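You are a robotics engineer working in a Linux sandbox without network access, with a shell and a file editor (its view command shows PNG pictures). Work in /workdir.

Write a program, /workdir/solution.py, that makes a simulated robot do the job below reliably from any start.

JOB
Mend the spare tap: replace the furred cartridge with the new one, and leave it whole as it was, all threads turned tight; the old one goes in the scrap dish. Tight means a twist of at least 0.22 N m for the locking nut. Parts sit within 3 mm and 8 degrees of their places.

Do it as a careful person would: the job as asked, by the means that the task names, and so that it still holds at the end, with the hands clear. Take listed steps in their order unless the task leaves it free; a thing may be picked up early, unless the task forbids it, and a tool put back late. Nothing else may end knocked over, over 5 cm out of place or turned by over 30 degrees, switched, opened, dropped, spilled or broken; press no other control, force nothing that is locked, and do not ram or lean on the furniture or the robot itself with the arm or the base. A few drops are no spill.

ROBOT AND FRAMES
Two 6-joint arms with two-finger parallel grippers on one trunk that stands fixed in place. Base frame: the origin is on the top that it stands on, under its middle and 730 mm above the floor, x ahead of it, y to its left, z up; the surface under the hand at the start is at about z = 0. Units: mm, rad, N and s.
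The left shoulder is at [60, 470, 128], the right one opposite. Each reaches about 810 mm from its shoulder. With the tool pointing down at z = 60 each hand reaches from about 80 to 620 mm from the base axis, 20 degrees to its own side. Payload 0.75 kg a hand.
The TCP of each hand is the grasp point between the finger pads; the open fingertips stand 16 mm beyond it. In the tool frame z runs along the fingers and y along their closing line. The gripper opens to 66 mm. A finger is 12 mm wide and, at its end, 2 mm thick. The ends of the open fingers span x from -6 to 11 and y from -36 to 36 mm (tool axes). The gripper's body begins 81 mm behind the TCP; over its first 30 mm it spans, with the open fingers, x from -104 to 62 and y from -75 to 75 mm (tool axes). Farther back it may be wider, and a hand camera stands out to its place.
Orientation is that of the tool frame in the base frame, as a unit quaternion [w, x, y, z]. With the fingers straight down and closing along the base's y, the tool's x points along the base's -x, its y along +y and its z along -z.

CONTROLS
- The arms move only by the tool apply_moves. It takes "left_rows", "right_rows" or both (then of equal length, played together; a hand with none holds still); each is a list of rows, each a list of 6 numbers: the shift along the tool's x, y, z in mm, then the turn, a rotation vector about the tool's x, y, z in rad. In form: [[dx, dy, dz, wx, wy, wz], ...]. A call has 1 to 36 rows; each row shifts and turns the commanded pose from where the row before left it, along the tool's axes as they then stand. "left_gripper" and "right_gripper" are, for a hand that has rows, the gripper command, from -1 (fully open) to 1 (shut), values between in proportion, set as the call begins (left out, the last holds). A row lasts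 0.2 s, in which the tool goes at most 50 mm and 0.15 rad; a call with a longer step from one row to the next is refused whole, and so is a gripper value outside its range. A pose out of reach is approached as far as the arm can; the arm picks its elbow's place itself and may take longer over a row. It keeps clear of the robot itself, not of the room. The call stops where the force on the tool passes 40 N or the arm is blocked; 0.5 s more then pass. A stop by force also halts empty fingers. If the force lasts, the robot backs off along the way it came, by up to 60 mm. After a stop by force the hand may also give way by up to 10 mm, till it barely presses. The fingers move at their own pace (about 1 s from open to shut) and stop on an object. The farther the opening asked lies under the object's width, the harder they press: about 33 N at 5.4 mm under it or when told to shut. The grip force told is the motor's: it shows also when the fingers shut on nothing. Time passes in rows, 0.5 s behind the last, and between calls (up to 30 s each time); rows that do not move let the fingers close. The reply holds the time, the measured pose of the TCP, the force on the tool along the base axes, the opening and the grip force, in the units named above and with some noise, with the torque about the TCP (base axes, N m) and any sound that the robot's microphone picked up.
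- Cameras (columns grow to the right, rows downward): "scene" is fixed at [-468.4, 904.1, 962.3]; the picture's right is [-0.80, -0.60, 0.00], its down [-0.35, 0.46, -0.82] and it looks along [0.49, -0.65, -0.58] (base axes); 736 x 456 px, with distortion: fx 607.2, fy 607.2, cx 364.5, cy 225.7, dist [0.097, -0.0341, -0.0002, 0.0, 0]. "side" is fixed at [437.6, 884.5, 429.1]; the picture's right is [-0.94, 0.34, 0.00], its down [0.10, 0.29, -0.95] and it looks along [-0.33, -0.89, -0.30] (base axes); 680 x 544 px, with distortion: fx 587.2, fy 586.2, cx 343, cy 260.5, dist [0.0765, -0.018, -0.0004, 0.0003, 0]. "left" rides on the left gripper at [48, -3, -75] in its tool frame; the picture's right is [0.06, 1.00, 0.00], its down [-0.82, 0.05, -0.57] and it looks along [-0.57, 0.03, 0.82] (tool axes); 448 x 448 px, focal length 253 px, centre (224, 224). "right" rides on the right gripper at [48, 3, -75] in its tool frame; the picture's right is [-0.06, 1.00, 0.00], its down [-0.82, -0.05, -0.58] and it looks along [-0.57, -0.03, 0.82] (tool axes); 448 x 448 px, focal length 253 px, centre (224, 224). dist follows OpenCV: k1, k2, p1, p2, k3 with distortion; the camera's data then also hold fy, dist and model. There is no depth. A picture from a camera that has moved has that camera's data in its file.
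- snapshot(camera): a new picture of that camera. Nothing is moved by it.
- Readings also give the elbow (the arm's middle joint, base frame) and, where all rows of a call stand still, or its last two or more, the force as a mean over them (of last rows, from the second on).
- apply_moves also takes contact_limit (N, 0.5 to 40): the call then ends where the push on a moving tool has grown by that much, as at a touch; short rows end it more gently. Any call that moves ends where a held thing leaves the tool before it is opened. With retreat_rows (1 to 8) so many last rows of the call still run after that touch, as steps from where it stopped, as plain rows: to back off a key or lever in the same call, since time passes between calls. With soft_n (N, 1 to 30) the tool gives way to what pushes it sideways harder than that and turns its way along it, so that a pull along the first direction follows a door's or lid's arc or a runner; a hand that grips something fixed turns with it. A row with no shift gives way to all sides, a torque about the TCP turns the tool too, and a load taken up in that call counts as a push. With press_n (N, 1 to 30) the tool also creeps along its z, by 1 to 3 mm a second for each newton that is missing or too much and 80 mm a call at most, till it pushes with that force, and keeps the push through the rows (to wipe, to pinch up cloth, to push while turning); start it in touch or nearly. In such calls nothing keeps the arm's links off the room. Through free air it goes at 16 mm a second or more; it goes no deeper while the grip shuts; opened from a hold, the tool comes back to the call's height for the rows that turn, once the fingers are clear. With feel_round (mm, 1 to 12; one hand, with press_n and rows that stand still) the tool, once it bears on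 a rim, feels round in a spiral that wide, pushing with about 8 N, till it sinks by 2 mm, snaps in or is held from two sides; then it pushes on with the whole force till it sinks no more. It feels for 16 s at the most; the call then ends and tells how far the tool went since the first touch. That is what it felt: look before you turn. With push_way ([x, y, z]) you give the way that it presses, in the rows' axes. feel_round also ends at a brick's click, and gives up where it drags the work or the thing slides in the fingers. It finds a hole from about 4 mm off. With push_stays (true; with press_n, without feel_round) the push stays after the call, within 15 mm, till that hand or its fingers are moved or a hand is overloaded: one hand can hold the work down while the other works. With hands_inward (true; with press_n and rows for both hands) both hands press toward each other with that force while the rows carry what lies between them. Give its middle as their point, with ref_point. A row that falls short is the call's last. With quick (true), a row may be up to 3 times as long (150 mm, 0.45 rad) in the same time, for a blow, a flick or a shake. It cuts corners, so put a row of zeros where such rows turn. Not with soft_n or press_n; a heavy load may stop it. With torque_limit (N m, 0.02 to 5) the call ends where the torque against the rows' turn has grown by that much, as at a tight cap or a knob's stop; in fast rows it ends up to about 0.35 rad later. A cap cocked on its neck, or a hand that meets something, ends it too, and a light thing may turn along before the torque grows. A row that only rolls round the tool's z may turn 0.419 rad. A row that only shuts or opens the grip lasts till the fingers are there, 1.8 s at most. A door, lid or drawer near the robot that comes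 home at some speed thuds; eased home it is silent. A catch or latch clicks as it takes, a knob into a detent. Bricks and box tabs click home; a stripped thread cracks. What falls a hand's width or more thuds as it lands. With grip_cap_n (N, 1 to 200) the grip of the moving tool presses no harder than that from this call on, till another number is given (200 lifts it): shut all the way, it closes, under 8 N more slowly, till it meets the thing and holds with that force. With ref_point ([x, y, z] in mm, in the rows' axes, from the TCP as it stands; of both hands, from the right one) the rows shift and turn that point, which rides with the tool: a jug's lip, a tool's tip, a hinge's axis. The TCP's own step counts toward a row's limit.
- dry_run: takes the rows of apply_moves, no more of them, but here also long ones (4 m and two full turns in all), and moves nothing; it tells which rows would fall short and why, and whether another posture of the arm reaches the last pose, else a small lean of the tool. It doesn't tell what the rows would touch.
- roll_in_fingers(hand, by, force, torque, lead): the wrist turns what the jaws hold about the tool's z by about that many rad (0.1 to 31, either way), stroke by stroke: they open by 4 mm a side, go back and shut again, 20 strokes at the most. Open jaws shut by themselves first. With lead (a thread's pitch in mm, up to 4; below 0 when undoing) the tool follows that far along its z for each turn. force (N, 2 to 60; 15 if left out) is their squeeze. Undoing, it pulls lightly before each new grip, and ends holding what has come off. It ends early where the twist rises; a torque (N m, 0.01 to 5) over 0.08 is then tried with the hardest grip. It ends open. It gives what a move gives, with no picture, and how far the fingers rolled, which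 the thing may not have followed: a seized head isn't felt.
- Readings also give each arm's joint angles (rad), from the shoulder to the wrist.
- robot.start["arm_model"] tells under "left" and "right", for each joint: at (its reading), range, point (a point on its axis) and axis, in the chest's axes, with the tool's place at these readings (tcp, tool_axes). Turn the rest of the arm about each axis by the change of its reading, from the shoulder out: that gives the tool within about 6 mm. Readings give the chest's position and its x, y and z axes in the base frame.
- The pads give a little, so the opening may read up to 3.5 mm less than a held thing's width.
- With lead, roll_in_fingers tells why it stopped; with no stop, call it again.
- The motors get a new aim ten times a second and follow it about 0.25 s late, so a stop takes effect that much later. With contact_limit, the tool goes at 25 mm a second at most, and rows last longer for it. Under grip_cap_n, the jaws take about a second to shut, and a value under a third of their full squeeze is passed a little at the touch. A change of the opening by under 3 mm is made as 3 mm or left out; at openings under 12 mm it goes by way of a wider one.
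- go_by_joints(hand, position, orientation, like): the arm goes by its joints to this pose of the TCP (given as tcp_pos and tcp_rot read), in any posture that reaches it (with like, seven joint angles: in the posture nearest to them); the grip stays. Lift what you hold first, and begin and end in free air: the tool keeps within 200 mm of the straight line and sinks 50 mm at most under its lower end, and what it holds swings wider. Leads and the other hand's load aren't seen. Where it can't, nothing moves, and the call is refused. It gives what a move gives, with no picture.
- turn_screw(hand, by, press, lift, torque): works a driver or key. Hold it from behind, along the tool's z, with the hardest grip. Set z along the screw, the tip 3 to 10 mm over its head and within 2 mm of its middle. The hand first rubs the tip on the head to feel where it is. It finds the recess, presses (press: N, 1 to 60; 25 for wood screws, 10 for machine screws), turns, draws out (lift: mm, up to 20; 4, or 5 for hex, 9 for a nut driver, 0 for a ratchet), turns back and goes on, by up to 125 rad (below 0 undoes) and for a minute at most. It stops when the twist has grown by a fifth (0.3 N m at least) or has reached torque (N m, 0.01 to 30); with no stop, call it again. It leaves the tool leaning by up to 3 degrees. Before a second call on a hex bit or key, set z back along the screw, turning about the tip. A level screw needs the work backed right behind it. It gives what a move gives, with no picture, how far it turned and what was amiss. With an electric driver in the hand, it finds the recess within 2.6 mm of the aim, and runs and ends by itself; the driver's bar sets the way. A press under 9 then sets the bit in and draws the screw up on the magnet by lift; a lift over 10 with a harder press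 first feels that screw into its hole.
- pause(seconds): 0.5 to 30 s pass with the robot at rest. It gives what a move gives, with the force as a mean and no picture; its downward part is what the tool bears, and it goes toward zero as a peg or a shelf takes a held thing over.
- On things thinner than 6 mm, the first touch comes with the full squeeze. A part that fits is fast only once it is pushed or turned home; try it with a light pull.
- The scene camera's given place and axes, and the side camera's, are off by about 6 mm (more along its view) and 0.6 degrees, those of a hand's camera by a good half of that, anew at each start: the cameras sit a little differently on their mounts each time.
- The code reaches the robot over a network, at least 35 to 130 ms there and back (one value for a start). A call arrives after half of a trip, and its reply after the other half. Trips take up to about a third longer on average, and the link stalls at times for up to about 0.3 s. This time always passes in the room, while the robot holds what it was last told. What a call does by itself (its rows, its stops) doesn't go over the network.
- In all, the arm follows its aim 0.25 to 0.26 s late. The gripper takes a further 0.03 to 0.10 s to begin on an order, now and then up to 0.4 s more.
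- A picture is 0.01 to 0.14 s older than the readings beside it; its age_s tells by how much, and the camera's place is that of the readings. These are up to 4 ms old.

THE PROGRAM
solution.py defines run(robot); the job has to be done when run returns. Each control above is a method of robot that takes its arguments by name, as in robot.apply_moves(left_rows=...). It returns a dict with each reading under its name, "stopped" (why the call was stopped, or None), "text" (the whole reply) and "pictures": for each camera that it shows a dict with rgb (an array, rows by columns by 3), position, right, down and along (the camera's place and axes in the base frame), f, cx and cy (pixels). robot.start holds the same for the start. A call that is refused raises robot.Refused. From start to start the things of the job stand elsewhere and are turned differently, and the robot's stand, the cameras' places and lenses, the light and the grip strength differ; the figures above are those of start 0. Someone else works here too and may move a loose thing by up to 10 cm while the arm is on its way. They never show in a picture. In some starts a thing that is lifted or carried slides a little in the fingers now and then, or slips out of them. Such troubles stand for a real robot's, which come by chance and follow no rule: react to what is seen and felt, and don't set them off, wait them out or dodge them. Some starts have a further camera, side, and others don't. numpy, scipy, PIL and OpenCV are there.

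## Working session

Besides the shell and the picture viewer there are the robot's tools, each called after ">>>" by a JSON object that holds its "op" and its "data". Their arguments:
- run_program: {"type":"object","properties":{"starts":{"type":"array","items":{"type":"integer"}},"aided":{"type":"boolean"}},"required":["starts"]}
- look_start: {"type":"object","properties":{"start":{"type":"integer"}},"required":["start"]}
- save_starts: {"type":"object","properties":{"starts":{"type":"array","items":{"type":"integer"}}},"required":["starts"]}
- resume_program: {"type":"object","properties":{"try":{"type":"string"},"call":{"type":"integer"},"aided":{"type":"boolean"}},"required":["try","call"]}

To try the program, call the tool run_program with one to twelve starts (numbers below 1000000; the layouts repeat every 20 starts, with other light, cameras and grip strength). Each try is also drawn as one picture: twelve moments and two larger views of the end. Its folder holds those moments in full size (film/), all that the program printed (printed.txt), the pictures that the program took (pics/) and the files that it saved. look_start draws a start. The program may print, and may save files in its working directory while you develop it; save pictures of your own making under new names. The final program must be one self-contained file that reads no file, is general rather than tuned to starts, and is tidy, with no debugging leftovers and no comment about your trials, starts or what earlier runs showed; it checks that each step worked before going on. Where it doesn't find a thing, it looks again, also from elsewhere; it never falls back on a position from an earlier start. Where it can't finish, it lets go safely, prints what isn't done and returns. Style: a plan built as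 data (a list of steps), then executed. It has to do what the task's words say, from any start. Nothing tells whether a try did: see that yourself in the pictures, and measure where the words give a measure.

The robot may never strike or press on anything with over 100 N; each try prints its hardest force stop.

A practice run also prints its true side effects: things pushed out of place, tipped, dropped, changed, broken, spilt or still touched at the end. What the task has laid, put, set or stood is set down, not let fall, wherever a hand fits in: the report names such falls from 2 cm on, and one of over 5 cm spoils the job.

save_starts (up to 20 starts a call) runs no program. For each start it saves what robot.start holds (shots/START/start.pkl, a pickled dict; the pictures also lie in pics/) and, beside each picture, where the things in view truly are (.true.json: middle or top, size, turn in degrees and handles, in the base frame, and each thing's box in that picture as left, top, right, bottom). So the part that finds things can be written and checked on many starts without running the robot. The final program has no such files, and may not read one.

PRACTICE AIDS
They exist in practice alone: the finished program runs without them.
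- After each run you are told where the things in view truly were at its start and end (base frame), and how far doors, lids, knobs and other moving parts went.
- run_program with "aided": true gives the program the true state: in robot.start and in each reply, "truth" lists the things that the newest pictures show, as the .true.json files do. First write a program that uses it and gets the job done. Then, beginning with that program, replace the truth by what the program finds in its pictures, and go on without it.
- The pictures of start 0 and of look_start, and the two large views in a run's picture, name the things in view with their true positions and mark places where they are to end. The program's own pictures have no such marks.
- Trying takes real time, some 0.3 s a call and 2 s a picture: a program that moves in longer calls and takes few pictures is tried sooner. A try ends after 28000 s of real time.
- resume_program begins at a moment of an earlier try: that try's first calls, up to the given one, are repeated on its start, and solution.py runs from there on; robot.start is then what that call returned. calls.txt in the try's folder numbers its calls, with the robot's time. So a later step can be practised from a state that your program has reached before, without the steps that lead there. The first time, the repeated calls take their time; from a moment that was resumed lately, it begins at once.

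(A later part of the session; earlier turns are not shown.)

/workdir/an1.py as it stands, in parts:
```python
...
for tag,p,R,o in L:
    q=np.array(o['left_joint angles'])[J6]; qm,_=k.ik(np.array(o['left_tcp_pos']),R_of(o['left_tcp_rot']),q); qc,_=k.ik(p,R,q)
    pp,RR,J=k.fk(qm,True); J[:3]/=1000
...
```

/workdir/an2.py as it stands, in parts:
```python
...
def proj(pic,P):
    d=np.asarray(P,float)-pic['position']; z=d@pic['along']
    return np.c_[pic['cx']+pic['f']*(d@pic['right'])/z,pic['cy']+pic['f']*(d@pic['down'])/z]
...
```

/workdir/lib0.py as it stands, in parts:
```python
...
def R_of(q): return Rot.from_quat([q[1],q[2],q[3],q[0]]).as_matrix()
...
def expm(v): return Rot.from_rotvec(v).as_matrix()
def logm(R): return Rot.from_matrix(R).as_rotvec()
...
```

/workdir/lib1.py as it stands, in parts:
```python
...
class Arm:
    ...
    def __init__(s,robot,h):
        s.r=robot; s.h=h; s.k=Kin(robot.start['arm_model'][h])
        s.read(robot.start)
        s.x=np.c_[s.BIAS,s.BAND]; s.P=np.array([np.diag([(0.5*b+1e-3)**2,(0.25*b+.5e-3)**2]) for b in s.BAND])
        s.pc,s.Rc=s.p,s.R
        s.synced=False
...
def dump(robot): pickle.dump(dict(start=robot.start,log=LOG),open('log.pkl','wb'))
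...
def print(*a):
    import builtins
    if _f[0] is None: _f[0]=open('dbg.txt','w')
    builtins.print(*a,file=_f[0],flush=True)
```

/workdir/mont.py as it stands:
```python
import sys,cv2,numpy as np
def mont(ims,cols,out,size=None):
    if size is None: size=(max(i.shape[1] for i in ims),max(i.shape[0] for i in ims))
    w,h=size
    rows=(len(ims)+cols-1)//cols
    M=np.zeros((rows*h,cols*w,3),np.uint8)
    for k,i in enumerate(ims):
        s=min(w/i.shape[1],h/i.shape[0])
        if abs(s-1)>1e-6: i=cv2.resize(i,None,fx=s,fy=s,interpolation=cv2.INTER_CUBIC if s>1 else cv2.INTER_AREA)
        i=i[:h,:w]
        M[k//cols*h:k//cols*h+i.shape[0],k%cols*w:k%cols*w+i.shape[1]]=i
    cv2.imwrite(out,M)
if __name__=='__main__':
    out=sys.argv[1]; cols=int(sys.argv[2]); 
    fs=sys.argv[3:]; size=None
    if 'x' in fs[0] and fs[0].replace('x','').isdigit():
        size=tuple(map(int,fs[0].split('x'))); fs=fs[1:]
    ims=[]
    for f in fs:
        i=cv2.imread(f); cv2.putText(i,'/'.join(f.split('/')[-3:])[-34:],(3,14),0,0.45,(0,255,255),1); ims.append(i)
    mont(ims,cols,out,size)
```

View /workdir/v/a.png

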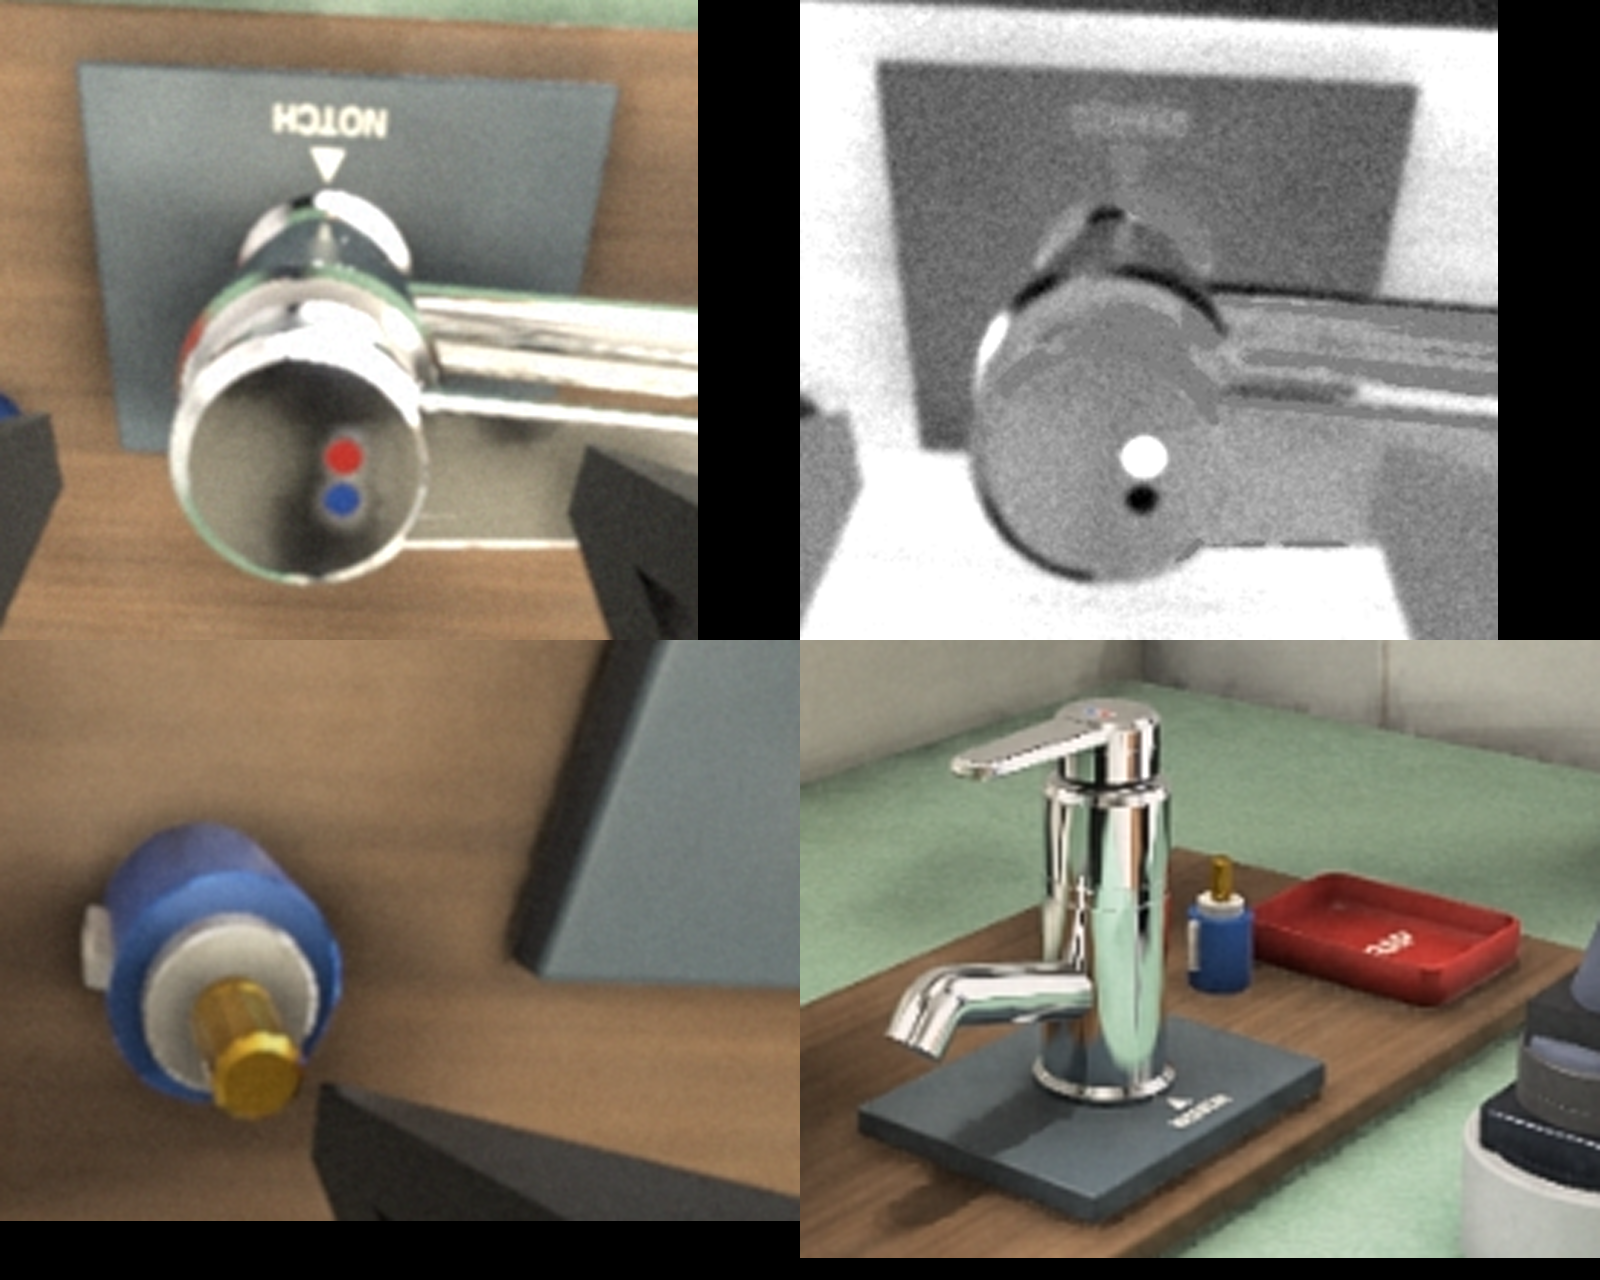

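```bash
cd /workdir; cat > vis0.py <<'E'
from lib0 import *
import cv2
from scipy.optimize import least_squares
from scipy.ndimage import map_coordinates, gaussian_filter1d
F=252.9
def cam_of(pic):
    R=np.c_[pic['right'],pic['down'],pic['along']]; u,_,v=np.linalg.svd(R)
    return np.array(pic['position'],float),u@v
def proj(cam,P,f=F,c=(223.5,223.5)):
    d=(np.asarray(P,float)-cam[0])@cam[1]
    return d[...,:2]/np.maximum(d[...,2:],1)*f+c
def sample(img,uv):
    return cv2.remap(img,uv[...,0].astype(np.float32),uv[...,1].astype(np.float32),cv2.INTER_LINEAR,borderMode=cv2.BORDER_REPLICATE)
def box_lines(g,c,campos):
    """(id, point a, point b, outward normal)"""
    out=[]
    for kind,(x0,x1,y0,y1,z0,z1) in enumerate([g[:6],g[6:12]]):
        C=[(x0,y0),(x1,y0),(x1,y1),(x0,y1)];N=[(0,-1),(1,0),(0,1),(-1,0)]
        for i in range(4):
            n=np.r_[N[i],0.];a=np.r_[C[i],0.]+c;b=np.r_[C[(i+1)%4],0.]+c
            z=z0 if (campos-a)@n>0 else z1
            out.append((kind,a+[0,0,z],b+[0,0,z],n))
    return out
def find_edges(rgb,cam,g,c,rng):
    im=rgb.astype(np.float32); obs=[]
    s=np.arange(-rng-5,rng+5.01,0.5)
    for li,(kind,a,b,n) in enumerate(box_lines(g,c,cam[0])):
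        L=np.linalg.norm(b-a); t=np.arange(5,L-4,3 if kind==0 else 6)/L
        P=a+t[:,None]*(b-a); ok=(P-cam[0])@cam[1][:,2]>30; P=P[ok]
        if not len(P): continue
        uv=proj(cam,P); tg=proj(cam,P+(b-a)/L)-uv; tg/=np.linalg.norm(tg,axis=1)[:,None]
        nn=np.c_[tg[:,1],-tg[:,0]]; nn*=np.sign(np.sum((proj(cam,P+n)-uv)*nn,1))[:,None]
        if kind==1: nn=-nn
        ok=(uv>3).all(1)&(uv<444).all(1); uv,nn,tg=uv[ok],nn[ok],tg[ok]
        if not len(uv): continue
        pr=np.mean([sample(im,uv[:,None]+s[None,:,None]*nn[:,None]+k*tg[:,None]) for k in(-1.5,-.5,.5,1.5)],0)
        w=pr[...,0]-pr[...,1]; gr=gaussian_filter1d(w,2.0,axis=1,order=1)
        sm=gaussian_filter1d(pr,2,axis=1)+3
        rg=np.log(sm[...,0]/sm[...,1]); gb=np.log(sm[...,1]/sm[...,2])
        wood=(rg>0.13)&(rg<0.6)&(gb>0.08)
        other=(rg<0.03)&(rg>-0.35)
        if kind==0: other&=(gb<0.1)&(sm[...,1]<190)
        else: other&=(sm[...,1]>70)
        val=np.roll(wood,-7,1)&np.roll(other,7,1); val[:,:10]=False; val[:,-10:]=False
        sc=np.where(val,gr,0); i=sc.argmax(1); r=np.arange(len(i))
        ok=(sc[r,i]>1.0)&(gr[r,i]>=gr[r,i-1])&(gr[r,i]>=gr[r,(i+1)%len(s)])
        r,i=r[ok],i[ok]
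        d=s[i]+0.5*0.5*(gr[r,i-1]-gr[r,i+1])/(gr[r,i-1]-2*gr[r,i]+gr[r,i+1]-1e-9)
        for p in uv[r]+d[:,None]*nn[r]: obs.append((li,*p))
    return np.array(obs).reshape(-1,3)
def edge_res(cam,g,c,obs,cc=(223.5,223.5),f=F):
    ls=box_lines(g,c,cam[0]); A=np.array([l[1] for l in ls]);B=np.array([l[2] for l in ls])
    n=np.cross(A-cam[0],B-cam[0])@cam[1]; n/=np.linalg.norm(n[:,:2],axis=1)[:,None]
    n=n[obs[:,0].astype(int)]
    return n[:,0]*(obs[:,1]-cc[0])+n[:,1]*(obs[:,2]-cc[1])+n[:,2]*f
def moved(cam,x): return cam[0]+x[:3],expm(x[3:6])@cam[1]
def dots(rgb,near):
    im=cv2.GaussianBlur(rgb.astype(np.float32),(0,0),0.7); out=[]
    R,G,B=im[...,0],im[...,1],im[...,2]
    for w,th in((R-np.maximum(G,B),60),(B-np.maximum(R,G),35)):
        n,lab,st,ce=cv2.connectedComponentsWithStats((w>th).astype(np.uint8))
        c=[k for k in range(1,n) if 10<st[k,4]<250 and st[k,4]>0.55*st[k,2]*st[k,3] and np.linalg.norm(ce[k]-near)<35]
        if not c: return None
        k=min(c,key=lambda k:np.linalg.norm(ce[k]-near))
        m=cv2.dilate((lab==k).astype(np.uint8),np.ones((5,5)))>0; ww=np.clip(w-0.3*w[m].max(),0,None)*m
        yy,xx=np.nonzero(m); out.append([np.average(xx,weights=ww[m]),np.average(yy,weights=ww[m])])
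    return np.array(out)
G0=np.array([-60,60,-75,75,15,27,-75,175,-300,320,0,15.])
def fit_pic(pic,c,g=G0):
    cam0=cam_of(pic); x=np.zeros(6)
    for rng in(30,15,6,3):
        obs=find_edges(pic['rgb'],moved(cam0,x),g,c,rng)
        x=least_squares(lambda x:np.r_[edge_res(moved(cam0,x),g,c,obs),x[:3]/10*rng/3,x[3:]/0.08*rng/3],x,loss='soft_l1',f_scale=rng/8,x_scale=[1,1,1,.005,.005,.005]).x
    return x,obs
E
cat > an3.py <<'E'
from vis0 import *
import sys
from mont import mont
np.set_printoptions(precision=2,suppress=True,linewidth=200)
data=[];ims=[]
for run,cx in(('005_start0',145),('005_start1',245)):
    D=pickle.load(open(f'runs/{run}/log.pkl','rb')); c=np.array([cx,45,0.])
    for e in D['log']:
        x,obs=fit_pic(e['pic'],c); cam=moved(cam_of(e['pic']),x); r=edge_res(cam,G0,c,obs)
        d=dots(e['pic']['rgb'],proj(cam,c+[0,5,185]))
        data.append((run,c,e,x,obs,d))
        im=e['pic']['rgb'][:,:,::-1].copy()
        for o,rr in zip(obs,r): cv2.circle(im,(int(o[1]+.5),int(o[2]+.5)),1,(0,255,0) if abs(rr)<.7 else (0,0,255),-1)
        ims.append(im)
pickle.dump(data,open('cal.pkl','wb'))
mont(ims[::4][:8],4,'v/a.png')
n=len(data)
from scipy.sparse import lil_matrix
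def unpack(v):
    g=G0.copy(); g[[0,1,2,3,5,6,7,8,9]]+=v[:9]
    return g,np.array([[-3,5,185],[3,5,185.]])+v[9:15].reshape(2,3)
def res(v):
    g,dp=unpack(v); out=[np.r_[v[:9]/[.1,.1,3,3,5,.1,.1,.5,.5],v[9:15]/[5,5,.3,5,5,.3]]]
    for i,(run,c,e,x,obs,d) in enumerate(data):
        cam=moved(cam_of(e['pic']),v[15+6*i:21+6*i]); out.append(edge_res(cam,g,c,obs))
        out.append((proj(cam,c+dp)-d).ravel()*3 if d is not None else np.zeros(4))
    return out
v=np.r_[np.zeros(15),np.concatenate([d[3] for d in data])]
parts=res(v); S=lil_matrix((sum(map(len,parts)),len(v))); S[:,:15]=1; k=len(parts[0])
for i in range(n):
    m=len(parts[1+2*i])+4; S[k:k+m,15+6*i:21+6*i]=1; k+=m
from scipy.optimize._numdiff import approx_derivative
fun=lambda v:np.concatenate(res(v))
v=least_squares(fun,v,jac=lambda v:approx_derivative(fun,v,sparsity=S,method='2-point',abs_step=1e-5).toarray(),loss='soft_l1',f_scale=.4,x_scale='jac',max_nfev=25).x
print(unpack(v)); parts=res(v)
for i,dd in enumerate(data):
    x=v[15+6*i:21+6*i]; print(dd[0],np.array(dd[2]['read']['left_tcp_pos']),x[:3],np.degrees(x[3:]),len(dd[4]),round(np.median(abs(parts[1+2*i])),2),parts[2+2*i]/3)
pickle.dump((data,v),open('cal.pkl','wb'))
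E
time python3 an3.py
```

```text
(array([ -61.52,   60.81,  -76.04,   80.35,   15.  ,   23.82,  -74.92,  174.67, -299.77,  319.  ,    0.  ,   15.  ]), array([[ -5.23,   6.35, 185.04],
       [  1.9 ,   6.36, 185.05]]))
005_start0 [145.   44.8 270.6] [-25.28   5.94 -18.47] [-1.16 -1.85 -1.81] 224 0.18 [0. 0. 0. 0.]
005_start0 [145.2  45.9 218.3] [-20.79   4.1  -17.72] [-0.99 -1.63 -1.19] 210 0.28 [0. 0. 0. 0.]
005_start0 [145.   44.6 219.9] [ 0.18  3.66 -2.76] [-1.06  2.61 -1.09] 172 0.15 [-0.02  0.12 -0.   -0.08]
005_start0 [145.1  44.8 219.9] [-0.91  0.51 -4.19] [-1.09  2.93 -1.13] 192 0.11 [-0.08 -1.1   0.09 -1.1 ]
005_start0 [145.3  44.9 218.8] [-3.81  8.43 -1.89] [-0.86  2.52 -1.28] 213 0.19 [-0.07  0.03  0.03 -0.04]
005_start0 [144.9  45.3 219.6] [-6.31  7.15 -2.38] [-0.61  2.68 -1.23] 218 0.14 [-0.04  0.03  0.06  0.02]
005_start0 [144.8  44.8 220. ] [-21.07   4.15 -17.88] [-0.98 -1.67 -1.21] 209 0.28 [0. 0. 0. 0.]
005_start0 [145.1  44.8 220. ] [ 21.18   5.19 -21.61] [-2.9   8.6  -1.29] 69 0.26 [0. 0. 0. 0.]
005_start0 [144.9  45.  269.9] [-1.07  0.96 -4.07] [-1.06  2.85 -1.74] 214 0.13 [-0.05  0.01  0.02  0.07]
005_start0 [145.2  45.1 269.8] [-4.59 -1.03 -3.01] [-0.67  3.04 -1.82] 130 0.12 [ 0.02 -0.13  0.01  0.1 ]
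005_start0 [145.   45.3 269.8] [-0.87  0.93 -4.  ] [-1.07  2.85 -1.76] 214 0.12 [-0.06  0.01  0.01  0.07]
005_start0 [144.7  44.9 270.5] [-0.99  7.48 -2.09] [-0.99  2.47 -1.85] 215 0.32 [-0.09 -0.16  0.05 -0.3 ]
005_start0 [145.   44.7 270.9] [-6.97  7.53 -2.06] [-0.7   2.59 -1.81] 278 0.12 [ 0.08  0.05 -0.03  0.02]
005_start0 [195.1 104.9 260. ] [-0.27  8.49  0.8 ] [-2.91  2.36 -1.09] 229 0.18 [ 1.22 -0.04  1.12  0.01]
005_start0 [ 94.8  44.5 260.2] [-23.69   3.74 -21.22] [-1.09 -1.6  -1.53] 263 0.21 [0. 0. 0. 0.]
005_start0 [145.  144.7 259.7] [-1.31 -3.02 -5.89] [-0.82  3.55 -1.09] 274 0.27 [ 0.04 -6.67  0.24 -6.77]
005_start0 [144.6 185.8 240.1] [-3.61 -3.85 -4.54] [-1.24  2.89 -0.94] 260 0.17 [-0.01 -4.26  0.18 -4.18]
005_start0 [144.5  45.2 220.1] [-21.04   4.09 -18.07] [-0.96 -1.68 -1.2 ] 210 0.28 [0. 0. 0. 0.]
005_start1 [245.5  44.8 269.4] [-9.99 -1.64 -0.83] [-1.71 -0.05 -0.9 ] 220 0.27 [-0.01  0.01  0.07  0.05]
005_start1 [244.8  45.5 221.1] [-26.52  -4.63 -15.05] [-1.77 -3.55 -0.58] 208 0.15 [0. 0. 0. 0.]
005_start1 [244.3  45.7 220.2] [-26.25  -4.05 -15.53] [-2.01 -3.73 -0.62] 176 0.28 [0. 0. 0. 0.]
005_start1 [244.8  44.6 220.2] [ -8.98  71.89 -10.94] [-8.22 -0.2   0.62] 179 0.27 [0. 0. 0. 0.]
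005_start1 [244.6  45.1 218.4] [-9.15 -4.28  0.63] [-1.71  0.3  -0.61] 234 0.21 [-0.02  0.03 -0.02 -0.02]
005_start1 [245.1  44.5 219.7] [-7.09 -5.29  1.24] [-1.77  0.58 -0.55] 282 0.14 [ 0.12  0.06 -0.04 -0.04]
005_start1 [244.8  45.2 220. ] [-26.66  -4.51 -15.12] [-1.77 -3.54 -0.57] 210 0.15 [0. 0. 0. 0.]
005_start1 [244.9  44.8 220.4] [-2.76 -0.86  0.69] [-2.15  0.6  -0.48] 80 0.17 [ 0.14 -0.15 -0.02  0.16]
005_start1 [244.8  45.  269.9] [-6.91  0.87 -2.11] [-2.23 -0.07 -0.77] 240 0.12 [-0.1   0.07  0.03  0.09]
005_start1 [245.   45.9 271. ] [-3.93 -1.13 -0.17] [-2.22  0.3  -0.91] 163 0.2 [-0.02 -0.04 -0.02  0.15]
005_start1 [245.4  44.  268.8] [-6.84  0.86 -2.08] [-2.23 -0.08 -0.79] 238 0.12 [-0.05  0.07 -0.    0.07]
005_start1 [244.7  45.  270. ] [-10.    -1.73  -0.8 ] [-1.72 -0.05 -0.89] 221 0.28 [-0.05  0.05  0.05  0.02]
005_start1 [245.   45.5 269.8] [-7.79 -4.69  1.6 ] [-1.79  0.52 -0.85] 296 0.13 [0.06 0.06 0.12 0.04]
005_start1 [295.5 104.9 261.5] [-8.41  0.24  1.31] [-2.3  -0.29 -0.32] 235 0.19 [-0.03 -0.08 -0.04 -0.01]
005_start1 [195.3  44.7 259.5] [-25.11  -0.28 -13.74] [-2.51 -2.65 -0.74] 252 0.29 [ 0.06 15.81  0.06 15.48]
005_start1 [244.7 144.9 260.5] [-6.57 -3.48 -2.98] [-1.96  0.19 -0.77] 296 0.27 [-0.   -5.67  0.16 -5.65]
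005_start1 [244.6 185.2 240. ] [-7.8  -4.14 -2.09] [-2.13 -0.36 -0.31] 266 0.19 [ 0.26 -3.77  0.39 -3.84]
005_start1 [244.5  45.4 220.6] [-26.6   -4.25 -14.95] [-1.79 -3.55 -0.58] 204 0.19 [0. 0. 0. 0.]
real	0m9.885s
user	0m13.944s
sys	0m0.364s
```

View /workdir/v/a.png

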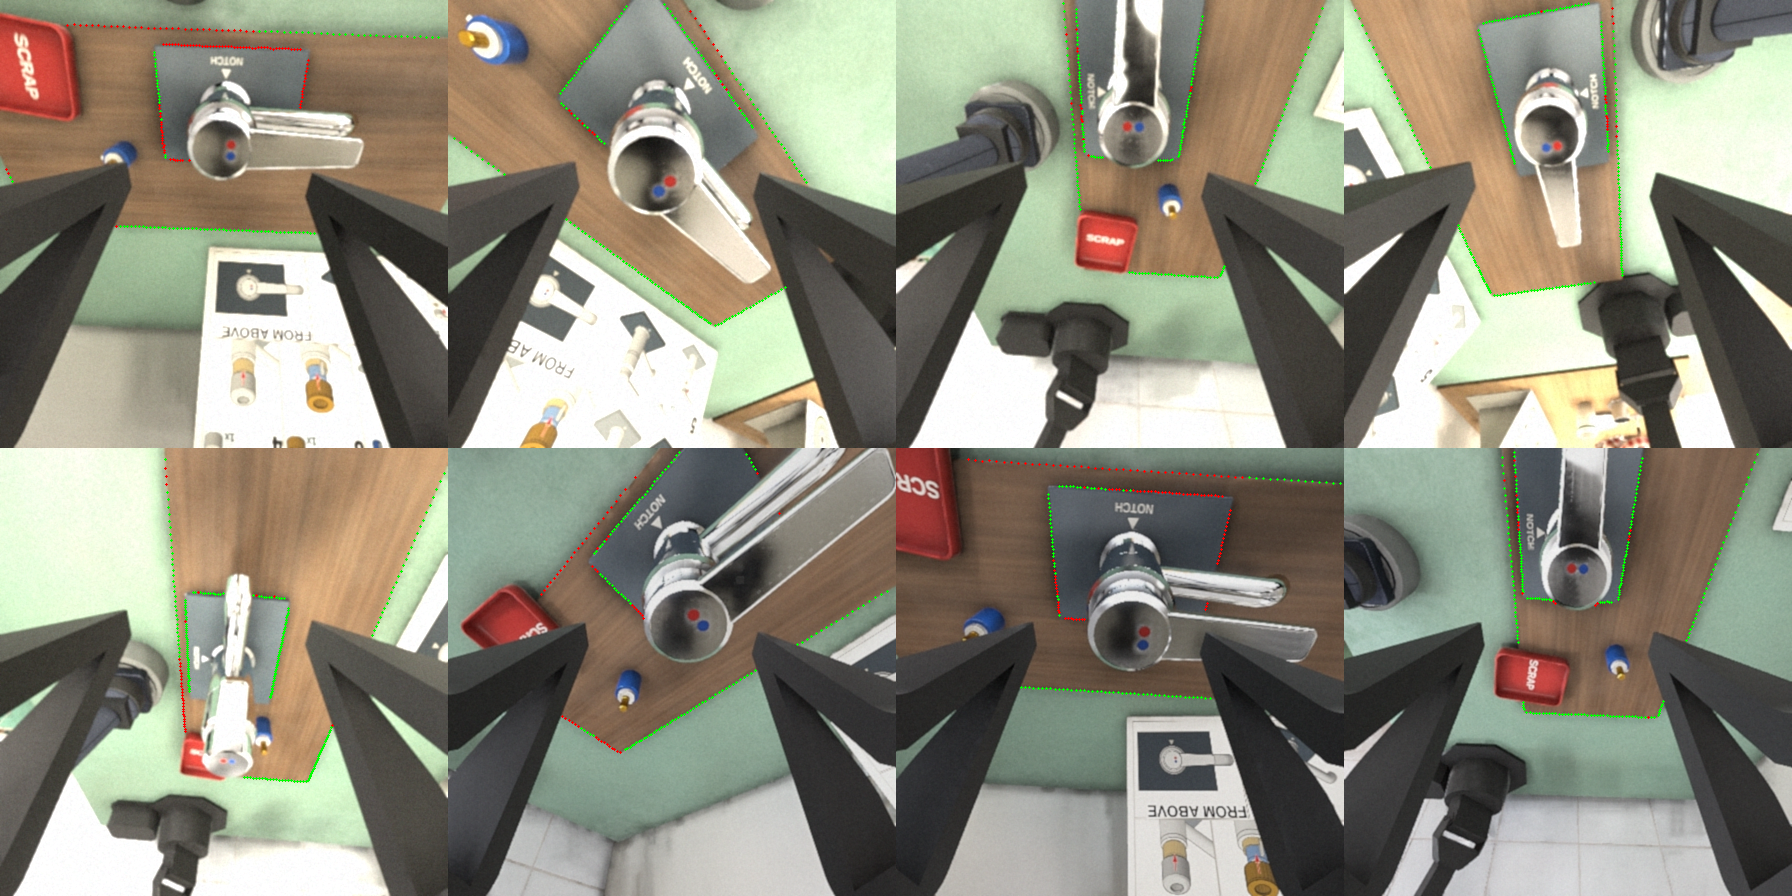

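```bash
cd /workdir; sed -i 's/G0=np.array(\[-60,60,-75,75,15,27/G0=np.array([-60,60,-75,85,15,27/' vis0.py; sed -i 's/\[.1,.1,3,3,5,.1,.1,.5,.5\]/[3,3,3,3,5,1,.1,.3,.3]/' an3.py; python3 an3.py
```

```text
(array([ -60.39,   60.05,  -75.1 ,   85.05,   15.  ,   28.06,  -74.67,  174.93, -300.07,  319.8 ,    0.  ,   15.  ]), array([[ -5.23,   6.07, 184.94],
       [  1.87,   6.05, 185.  ]]))
005_start0 [145.   44.8 270.6] [-1.3   7.17 -2.51] [-0.99  2.29 -1.79] 240 0.15 [-0.09  0.05 -0.05 -0.03]
005_start0 [145.2  45.9 218.3] [-0.93  6.76 -2.66] [-1.05  2.38 -1.17] 225 0.14 [-0.03 -0.01  0.   -0.02]
005_start0 [145.   44.6 219.9] [ 0.23  3.43 -3.64] [-1.18  2.51 -1.17] 184 0.14 [ 0.03  0.06  0.05 -0.06]
005_start0 [145.1  44.8 219.9] [-1.13  1.03 -4.35] [-1.11  2.84 -1.14] 194 0.13 [-0.05  0.61 -0.01  0.69]
005_start0 [145.3  44.9 218.8] [-4.01  7.96 -2.49] [-0.75  2.36 -1.15] 231 0.14 [-0.12  0.17 -0.06  0.07]
005_start0 [144.9  45.3 219.6] [-6.87  6.88 -2.99] [-0.51  2.48 -1.17] 228 0.16 [-0.68  0.05 -0.58 -0.  ]
005_start0 [144.8  44.8 220. ] [-1.07  6.68 -2.62] [-1.    2.37 -1.19] 228 0.14 [-0.05  0.02  0.03 -0.  ]
005_start0 [145.1  44.8 220. ] [-0.83  2.01 -5.41] [-1.28  4.08 -0.73] 72 0.28 [-0.04  4.56 -0.13  5.59]
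005_start0 [144.9  45.  269.9] [-1.81  0.63 -4.57] [-1.09  2.68 -1.74] 219 0.15 [ 0.41 -0.03  0.46  0.09]
005_start0 [145.2  45.1 269.8] [ 0.38  1.55 -7.  ] [-1.33  4.01 -1.68] 135 0.14 [-0.73  5.82 -0.7   6.33]
005_start0 [145.   45.3 269.8] [-1.38  0.64 -4.43] [-1.1   2.72 -1.75] 219 0.13 [ 0.19 -0.04  0.23  0.08]
005_start0 [144.7  44.9 270.5] [-1.98  7.16 -2.79] [-0.98  2.22 -1.82] 241 0.13 [-0.12  0.5  -0.01  0.33]
005_start0 [145.   44.7 270.9] [-9.06  6.56 -3.57] [-0.47  2.16 -1.74] 305 0.13 [-1.44  0.95 -1.57  0.87]
005_start0 [195.1 104.9 260. ] [-0.45  7.77  0.47] [-2.71  2.32 -1.14] 256 0.14 [ 0.68 -0.03  0.54 -0.02]
005_start0 [ 94.8  44.5 260.2] [-4.66  6.93 -4.11] [-1.21  1.9  -1.55] 274 0.14 [ 0.02  2.43 -0.04  2.33]
005_start0 [145.  144.7 259.7] [-1.5   3.21 -5.99] [-1.18  3.47 -1.21] 289 0.11 [ 0.05 -0.63  0.07 -0.68]
005_start0 [144.6 185.8 240.1] [-3.85  1.94 -5.18] [-1.52  2.77 -1.03] 282 0.1 [ 0.01 -0.64  0.02 -0.52]
005_start0 [144.5  45.2 220.1] [-0.97  6.71 -2.79] [-0.99  2.36 -1.17] 226 0.13 [-0.04  0.06  0.02 -0.02]
005_start1 [245.5  44.8 269.4] [-10.12  -1.96  -1.2 ] [-1.68 -0.17 -0.85] 242 0.15 [-0.08 -0.16 -0.04 -0.13]
005_start1 [244.8  45.5 221.1] [-9.48 -2.61 -1.4 ] [-1.72 -0.12 -0.54] 217 0.11 [-0.03 -0.17  0.01 -0.13]
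005_start1 [244.3  45.7 220.2] [-8.6  -0.6  -2.48] [-2.03 -0.19 -0.48] 190 0.12 [-0.6  -0.39 -0.44 -0.28]
005_start1 [244.8  44.6 220.2] [-7.16 68.43 -9.94] [-7.95  0.05  0.49] 188 0.32 [0. 0. 0. 0.]
005_start1 [244.6  45.1 218.4] [-9.31 -4.69 -0.21] [-1.58  0.13 -0.5 ] 254 0.16 [-0.12  0.21 -0.17  0.15]
005_start1 [245.1  44.5 219.7] [-7.33 -5.54  0.5 ] [-1.62  0.46 -0.51] 291 0.17 [-0.05 -0.05 -0.22 -0.16]
005_start1 [244.8  45.2 220. ] [-9.64 -2.6  -1.46] [-1.69 -0.1  -0.52] 218 0.1 [ 0.   -0.27 -0.   -0.1 ]
005_start1 [244.9  44.8 220.4] [-0.34  0.98 -2.69] [-2.8   1.19 -0.34] 86 0.2 [-0.06  5.36 -0.11  5.94]
005_start1 [244.8  45.  269.9] [-7.14  0.68 -2.61] [-2.3  -0.16 -0.78] 243 0.13 [-0.11  0.06 -0.    0.14]
005_start1 [245.   45.9 271. ] [-1.37  1.   -3.32] [-2.76  0.82 -0.67] 172 0.2 [-0.06  3.46  0.03  3.8 ]
005_start1 [245.4  44.  268.8] [-7.12  0.66 -2.62] [-2.3  -0.18 -0.8 ] 239 0.13 [-0.02  0.06  0.01  0.11]
005_start1 [244.7  45.  270. ] [-10.38  -2.07  -1.22] [-1.7  -0.21 -0.85] 242 0.15 [-0.1   0.06 -0.05  0.03]
005_start1 [245.   45.5 269.8] [-8.47 -5.28  0.54] [-1.59  0.33 -0.8 ] 323 0.16 [-0.29  0.15 -0.24  0.11]
005_start1 [295.5 104.9 261.5] [-8.29 -1.41  1.32] [-2.07 -0.29 -0.39] 263 0.14 [ 1.03 -0.16  0.96 -0.16]
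005_start1 [195.3  44.7 259.5] [-11.2   -1.11  -1.05] [-2.   -0.12 -0.62] 261 0.14 [-0.74  0.13 -0.74  0.13]
005_start1 [244.7 144.9 260.5] [-5.59  2.81 -2.82] [-2.34  0.29 -0.88] 316 0.14 [-0.9  -0.13 -0.91 -0.05]
005_start1 [244.6 185.2 240. ] [-7.8   1.63 -2.74] [-2.42 -0.44 -0.39] 286 0.09 [ 0.09 -0.28  0.04 -0.3 ]
005_start1 [244.5  45.4 220.6] [-9.74 -2.49 -1.36] [-1.69 -0.15 -0.54] 219 0.14 [-0.01 -0.13 -0.01 -0.01]
```

```bash
cd /workdir; cat > an4.py <<'E'
from vis0 import *
np.set_printoptions(precision=2,suppress=True,linewidth=200)
data,v0=pickle.load(open('cal.pkl','rb'))
for run in('005_start0','005_start1'):
    st=pickle.load(open(f'runs/{run}/log.pkl','rb'))['start']; k=Kin(st['arm_model']['left'])
    dd=[d for d in data if d[0]==run and d[5] is not None]
    Q=[];M=[]
    for _,c,e,x,obs,d in dd:
        r=e['read']; p=np.array(r['left_tcp_pos']);R=R_of(r['left_tcp_rot']); cp,cR=cam_of(e['pic'])
        M.append(np.r_[R.T@(cp-p),logm(R.T@cR)]); 
    M=np.array(M); print('mount',M.mean(0),M.std(0)*[1,1,1,1e3,1e3,1e3]); m=M.mean(0)
    for _,c,e,x,obs,d in dd:
        cp,cR=cam_of(e['pic']); R=cR@expm(m[3:]).T; p=cp-R@m[:3]
        Q.append(k.ik(p,R,np.array(e['read']['left_joint angles'])[J6])[0])
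    def camq(q,v):
        p,R,J=k.fk(q,True)
        lever=np.zeros(6); lever[1]=J[2,1];lever[2]=J[2,2]; lever[4]=J[2,4]
        comp=np.zeros(6); comp[[1,2,4]]=v[16:19]
        # camera side weight
        ex=np.zeros(6); ex[3]=v[19]*(J[3:,3]@np.cross(R[:,0],[0,0,1])); ex[4]=v[20]*(J[3:,4]@np.cross(R[:,0],[0,0,1]))
        p,R=k.fk(q+v[:6]-comp*lever/400+ex)
        return p+R@(m[:3]+v[6:9])+v[12:15],expm([0,0,v[15]])@R@expm(v[9:12])@expm(m[3:])
    def res(v):
        g=G0.copy(); g[[0,1,2,3,5,6,7,8,9]]+=v[21:30]; dp=np.array([[-5,6,185],[2,6,185.]])+v[30:36].reshape(2,3)
        out=[]
        for q,(_,c,e,x,obs,d) in zip(Q,dd):
            cam=camq(q,v); out+=[edge_res(cam,g,c,obs,cc=223.5+v[36:38],f=F+v[38]),(proj(cam,c+dp,F+v[38],223.5+v[36:38])-d).ravel()*5]
        return out
    for name,pr in(('plain',[.05]*6+[3]*3+[.01]*3+[1e-3]*3+[1e-6]+[1e-6]*5+[1]*9+[1]*6+[1e-3]*3),('shift',[.05]*6+[3]*3+[.01]*3+[5]*3+[1e-6]+[1e-6]*5+[1]*9+[1]*6+[1e-3]*3),('full',[.05]*6+[3]*3+[.01]*3+[5]*3+[1e-6]+[.03]*5+[1]*9+[1]*6+[1,1,2])):
        pr=np.array(pr)
        r=least_squares(lambda u:np.concatenate(res(u*pr)+[u*.5]),np.zeros(39),loss='soft_l1',f_scale=.4,max_nfev=25); v=r.x*pr
        P=res(v); print(run,name,'cost',round(r.cost,1),'dq',np.degrees(v[:6]),'cam',v[6:9],np.degrees(v[9:12]),'sh',v[12:15],'comp',np.degrees(v[16:21]),'\n   g',v[21:30],'dots',v[30:36],'intr',v[36:])
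        print('   edge',np.array([np.median(abs(a)) for a in P[::2]]),'\n   dots',np.array([np.abs(a).max()/5 for a in P[1::2]]))
E
time python3 an4.py
```

```text
mount [ 47.69  -2.99 -74.73  -0.49  -0.46   1.46] [0.42 0.53 0.17 1.59 1.62 0.75]
005_start0 plain cost 145.1 dq [-1.05 -0.3   0.29  3.6  -0.09 -1.98] cam [-3.92  2.08  5.45] [ 0.11 -0.22  0.02] sh [-0.  0.  0.] comp [ 0. -0. -0. -0.  0.] 
   g [ 0.11 -0.57 -2.07 -3.07  3.15  0.35 -1.91 -0.98 -4.94] dots [ 2.02 -2.56  1.61  2.03 -2.56  1.57] intr [-0.  0. -0.]
   edge [0.16 0.15 0.22 0.15 0.17 0.19 0.15 0.14 0.24 0.13 0.16 0.2  0.17 0.17 0.14 0.12 0.2  0.16] 
   dots [0.16 0.11 0.44 0.14 0.41 0.22 0.17 0.14 0.41 0.32 0.19 0.47 0.32 0.88 0.12 0.56 0.65 0.21]
005_start0 shift cost 135.7 dq [-1.06 -0.11  0.19  3.58 -0.19 -2.  ] cam [-3.82  2.09  5.48] [ 0.12 -0.21  0.02] sh [-0.56  3.5   2.05] comp [-0. -0.  0. -0.  0.] 
   g [-0.21 -0.56  0.33 -0.29  3.53 -0.05 -1.38  0.45 -1.28] dots [1.81 0.06 2.37 1.84 0.05 2.26] intr [-0.  0. -0.]
   edge [0.15 0.14 0.24 0.15 0.16 0.18 0.14 0.17 0.23 0.15 0.14 0.19 0.16 0.16 0.15 0.11 0.11 0.16] 
   dots [0.15 0.12 0.43 0.15 0.35 0.16 0.25 0.12 0.45 0.32 0.24 0.46 0.21 0.77 0.1  0.25 0.18 0.17]
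005_start0 full cost 128.7 dq [-1.05 -0.09  0.39  3.57 -0.22 -2.02] cam [-3.8   2.05  4.78] [ 0.14 -0.21  0.02] sh [-0.57  3.4   1.51] comp [-0.02 -0.21  0.06 -0.11 -0.09] 
   g [-0.23 -0.57  0.3  -0.22  3.34 -0.05 -1.4   0.49 -0.99] dots [1.79 0.02 2.46 1.79 0.01 2.39] intr [-0.18  0.56 -0.48]
   edge [0.15 0.13 0.26 0.15 0.16 0.17 0.16 0.2  0.22 0.15 0.13 0.16 0.16 0.16 0.14 0.11 0.1  0.14] 
   dots [0.19 0.12 0.45 0.18 0.38 0.25 0.25 0.16 0.44 0.32 0.2  0.41 0.14 0.26 0.08 0.36 0.09 0.17]
mount [ 47.93  -2.6  -74.72  -0.49  -0.46   1.46] [0.5  0.4  0.18 1.08 1.1  0.61]
005_start1 plain cost 130.0 dq [-0.45 -0.12 -0.13  1.54 -1.32 -0.77] cam [ 2.26 -0.39  2.45] [-0.31 -0.22  0.04] sh [-0.  0. -0.] comp [ 0.  0.  0.  0. -0.] 
   g [ 5.36  5.34  0.06 -0.36  2.57  5.75  4.5   0.52 -1.56] dots [7.01 0.09 1.46 7.03 0.1  1.46] intr [-0.  0. -0.]
   edge [0.11 0.21 0.11 0.15 0.12 0.12 0.15 0.1  0.15 0.1  0.15 0.11 0.14 0.13 0.13 0.18 0.13] 
   dots [0.09 0.26 0.25 0.36 0.27 0.32 0.08 0.13 0.33 0.06 0.22 0.12 0.9  0.06 0.26 0.16 0.2 ]
005_start1 shift cost 124.2 dq [-0.46 -0.14 -0.14  1.52 -1.31 -0.77] cam [ 2.26 -0.39  2.41] [-0.31 -0.22  0.04] sh [-5.86  0.01 -0.36] comp [ 0.  0.  0.  0. -0.] 
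   g [-0.33 -0.36  0.14 -0.3   2.47  0.09 -1.22  0.64 -1.62] dots [1.24 0.18 1.35 1.27 0.19 1.35] intr [-0.  0. -0.]
   edge [0.11 0.21 0.11 0.14 0.11 0.11 0.16 0.09 0.15 0.1  0.14 0.11 0.14 0.13 0.13 0.18 0.13] 
   dots [0.07 0.25 0.24 0.35 0.28 0.31 0.06 0.14 0.32 0.06 0.24 0.1  0.9  0.08 0.25 0.16 0.21]
005_start1 full cost 119.2 dq [-0.46 -0.37  0.14  1.49 -1.31 -0.8 ] cam [ 2.27 -0.4   1.92] [-0.29 -0.17  0.04] sh [-5.95 -0.41 -1.32] comp [ 0.13 -0.27  0.38 -0.09 -0.09] 
   g [-0.25 -0.49  0.28 -0.46  2.5   0.19 -1.48  1.05 -2.05] dots [1.15 0.14 1.27 1.16 0.14 1.26] intr [-0.13  0.31 -0.09]
   edge [0.11 0.19 0.11 0.15 0.13 0.14 0.16 0.11 0.14 0.12 0.15 0.11 0.13 0.13 0.12 0.15 0.13] 
   dots [0.06 0.24 0.23 0.34 0.28 0.32 0.05 0.2  0.23 0.04 0.24 0.06 0.55 0.05 0.29 0.32 0.23]
real	0m37.335s
user	0m51.047s
sys	0m0.133s
```

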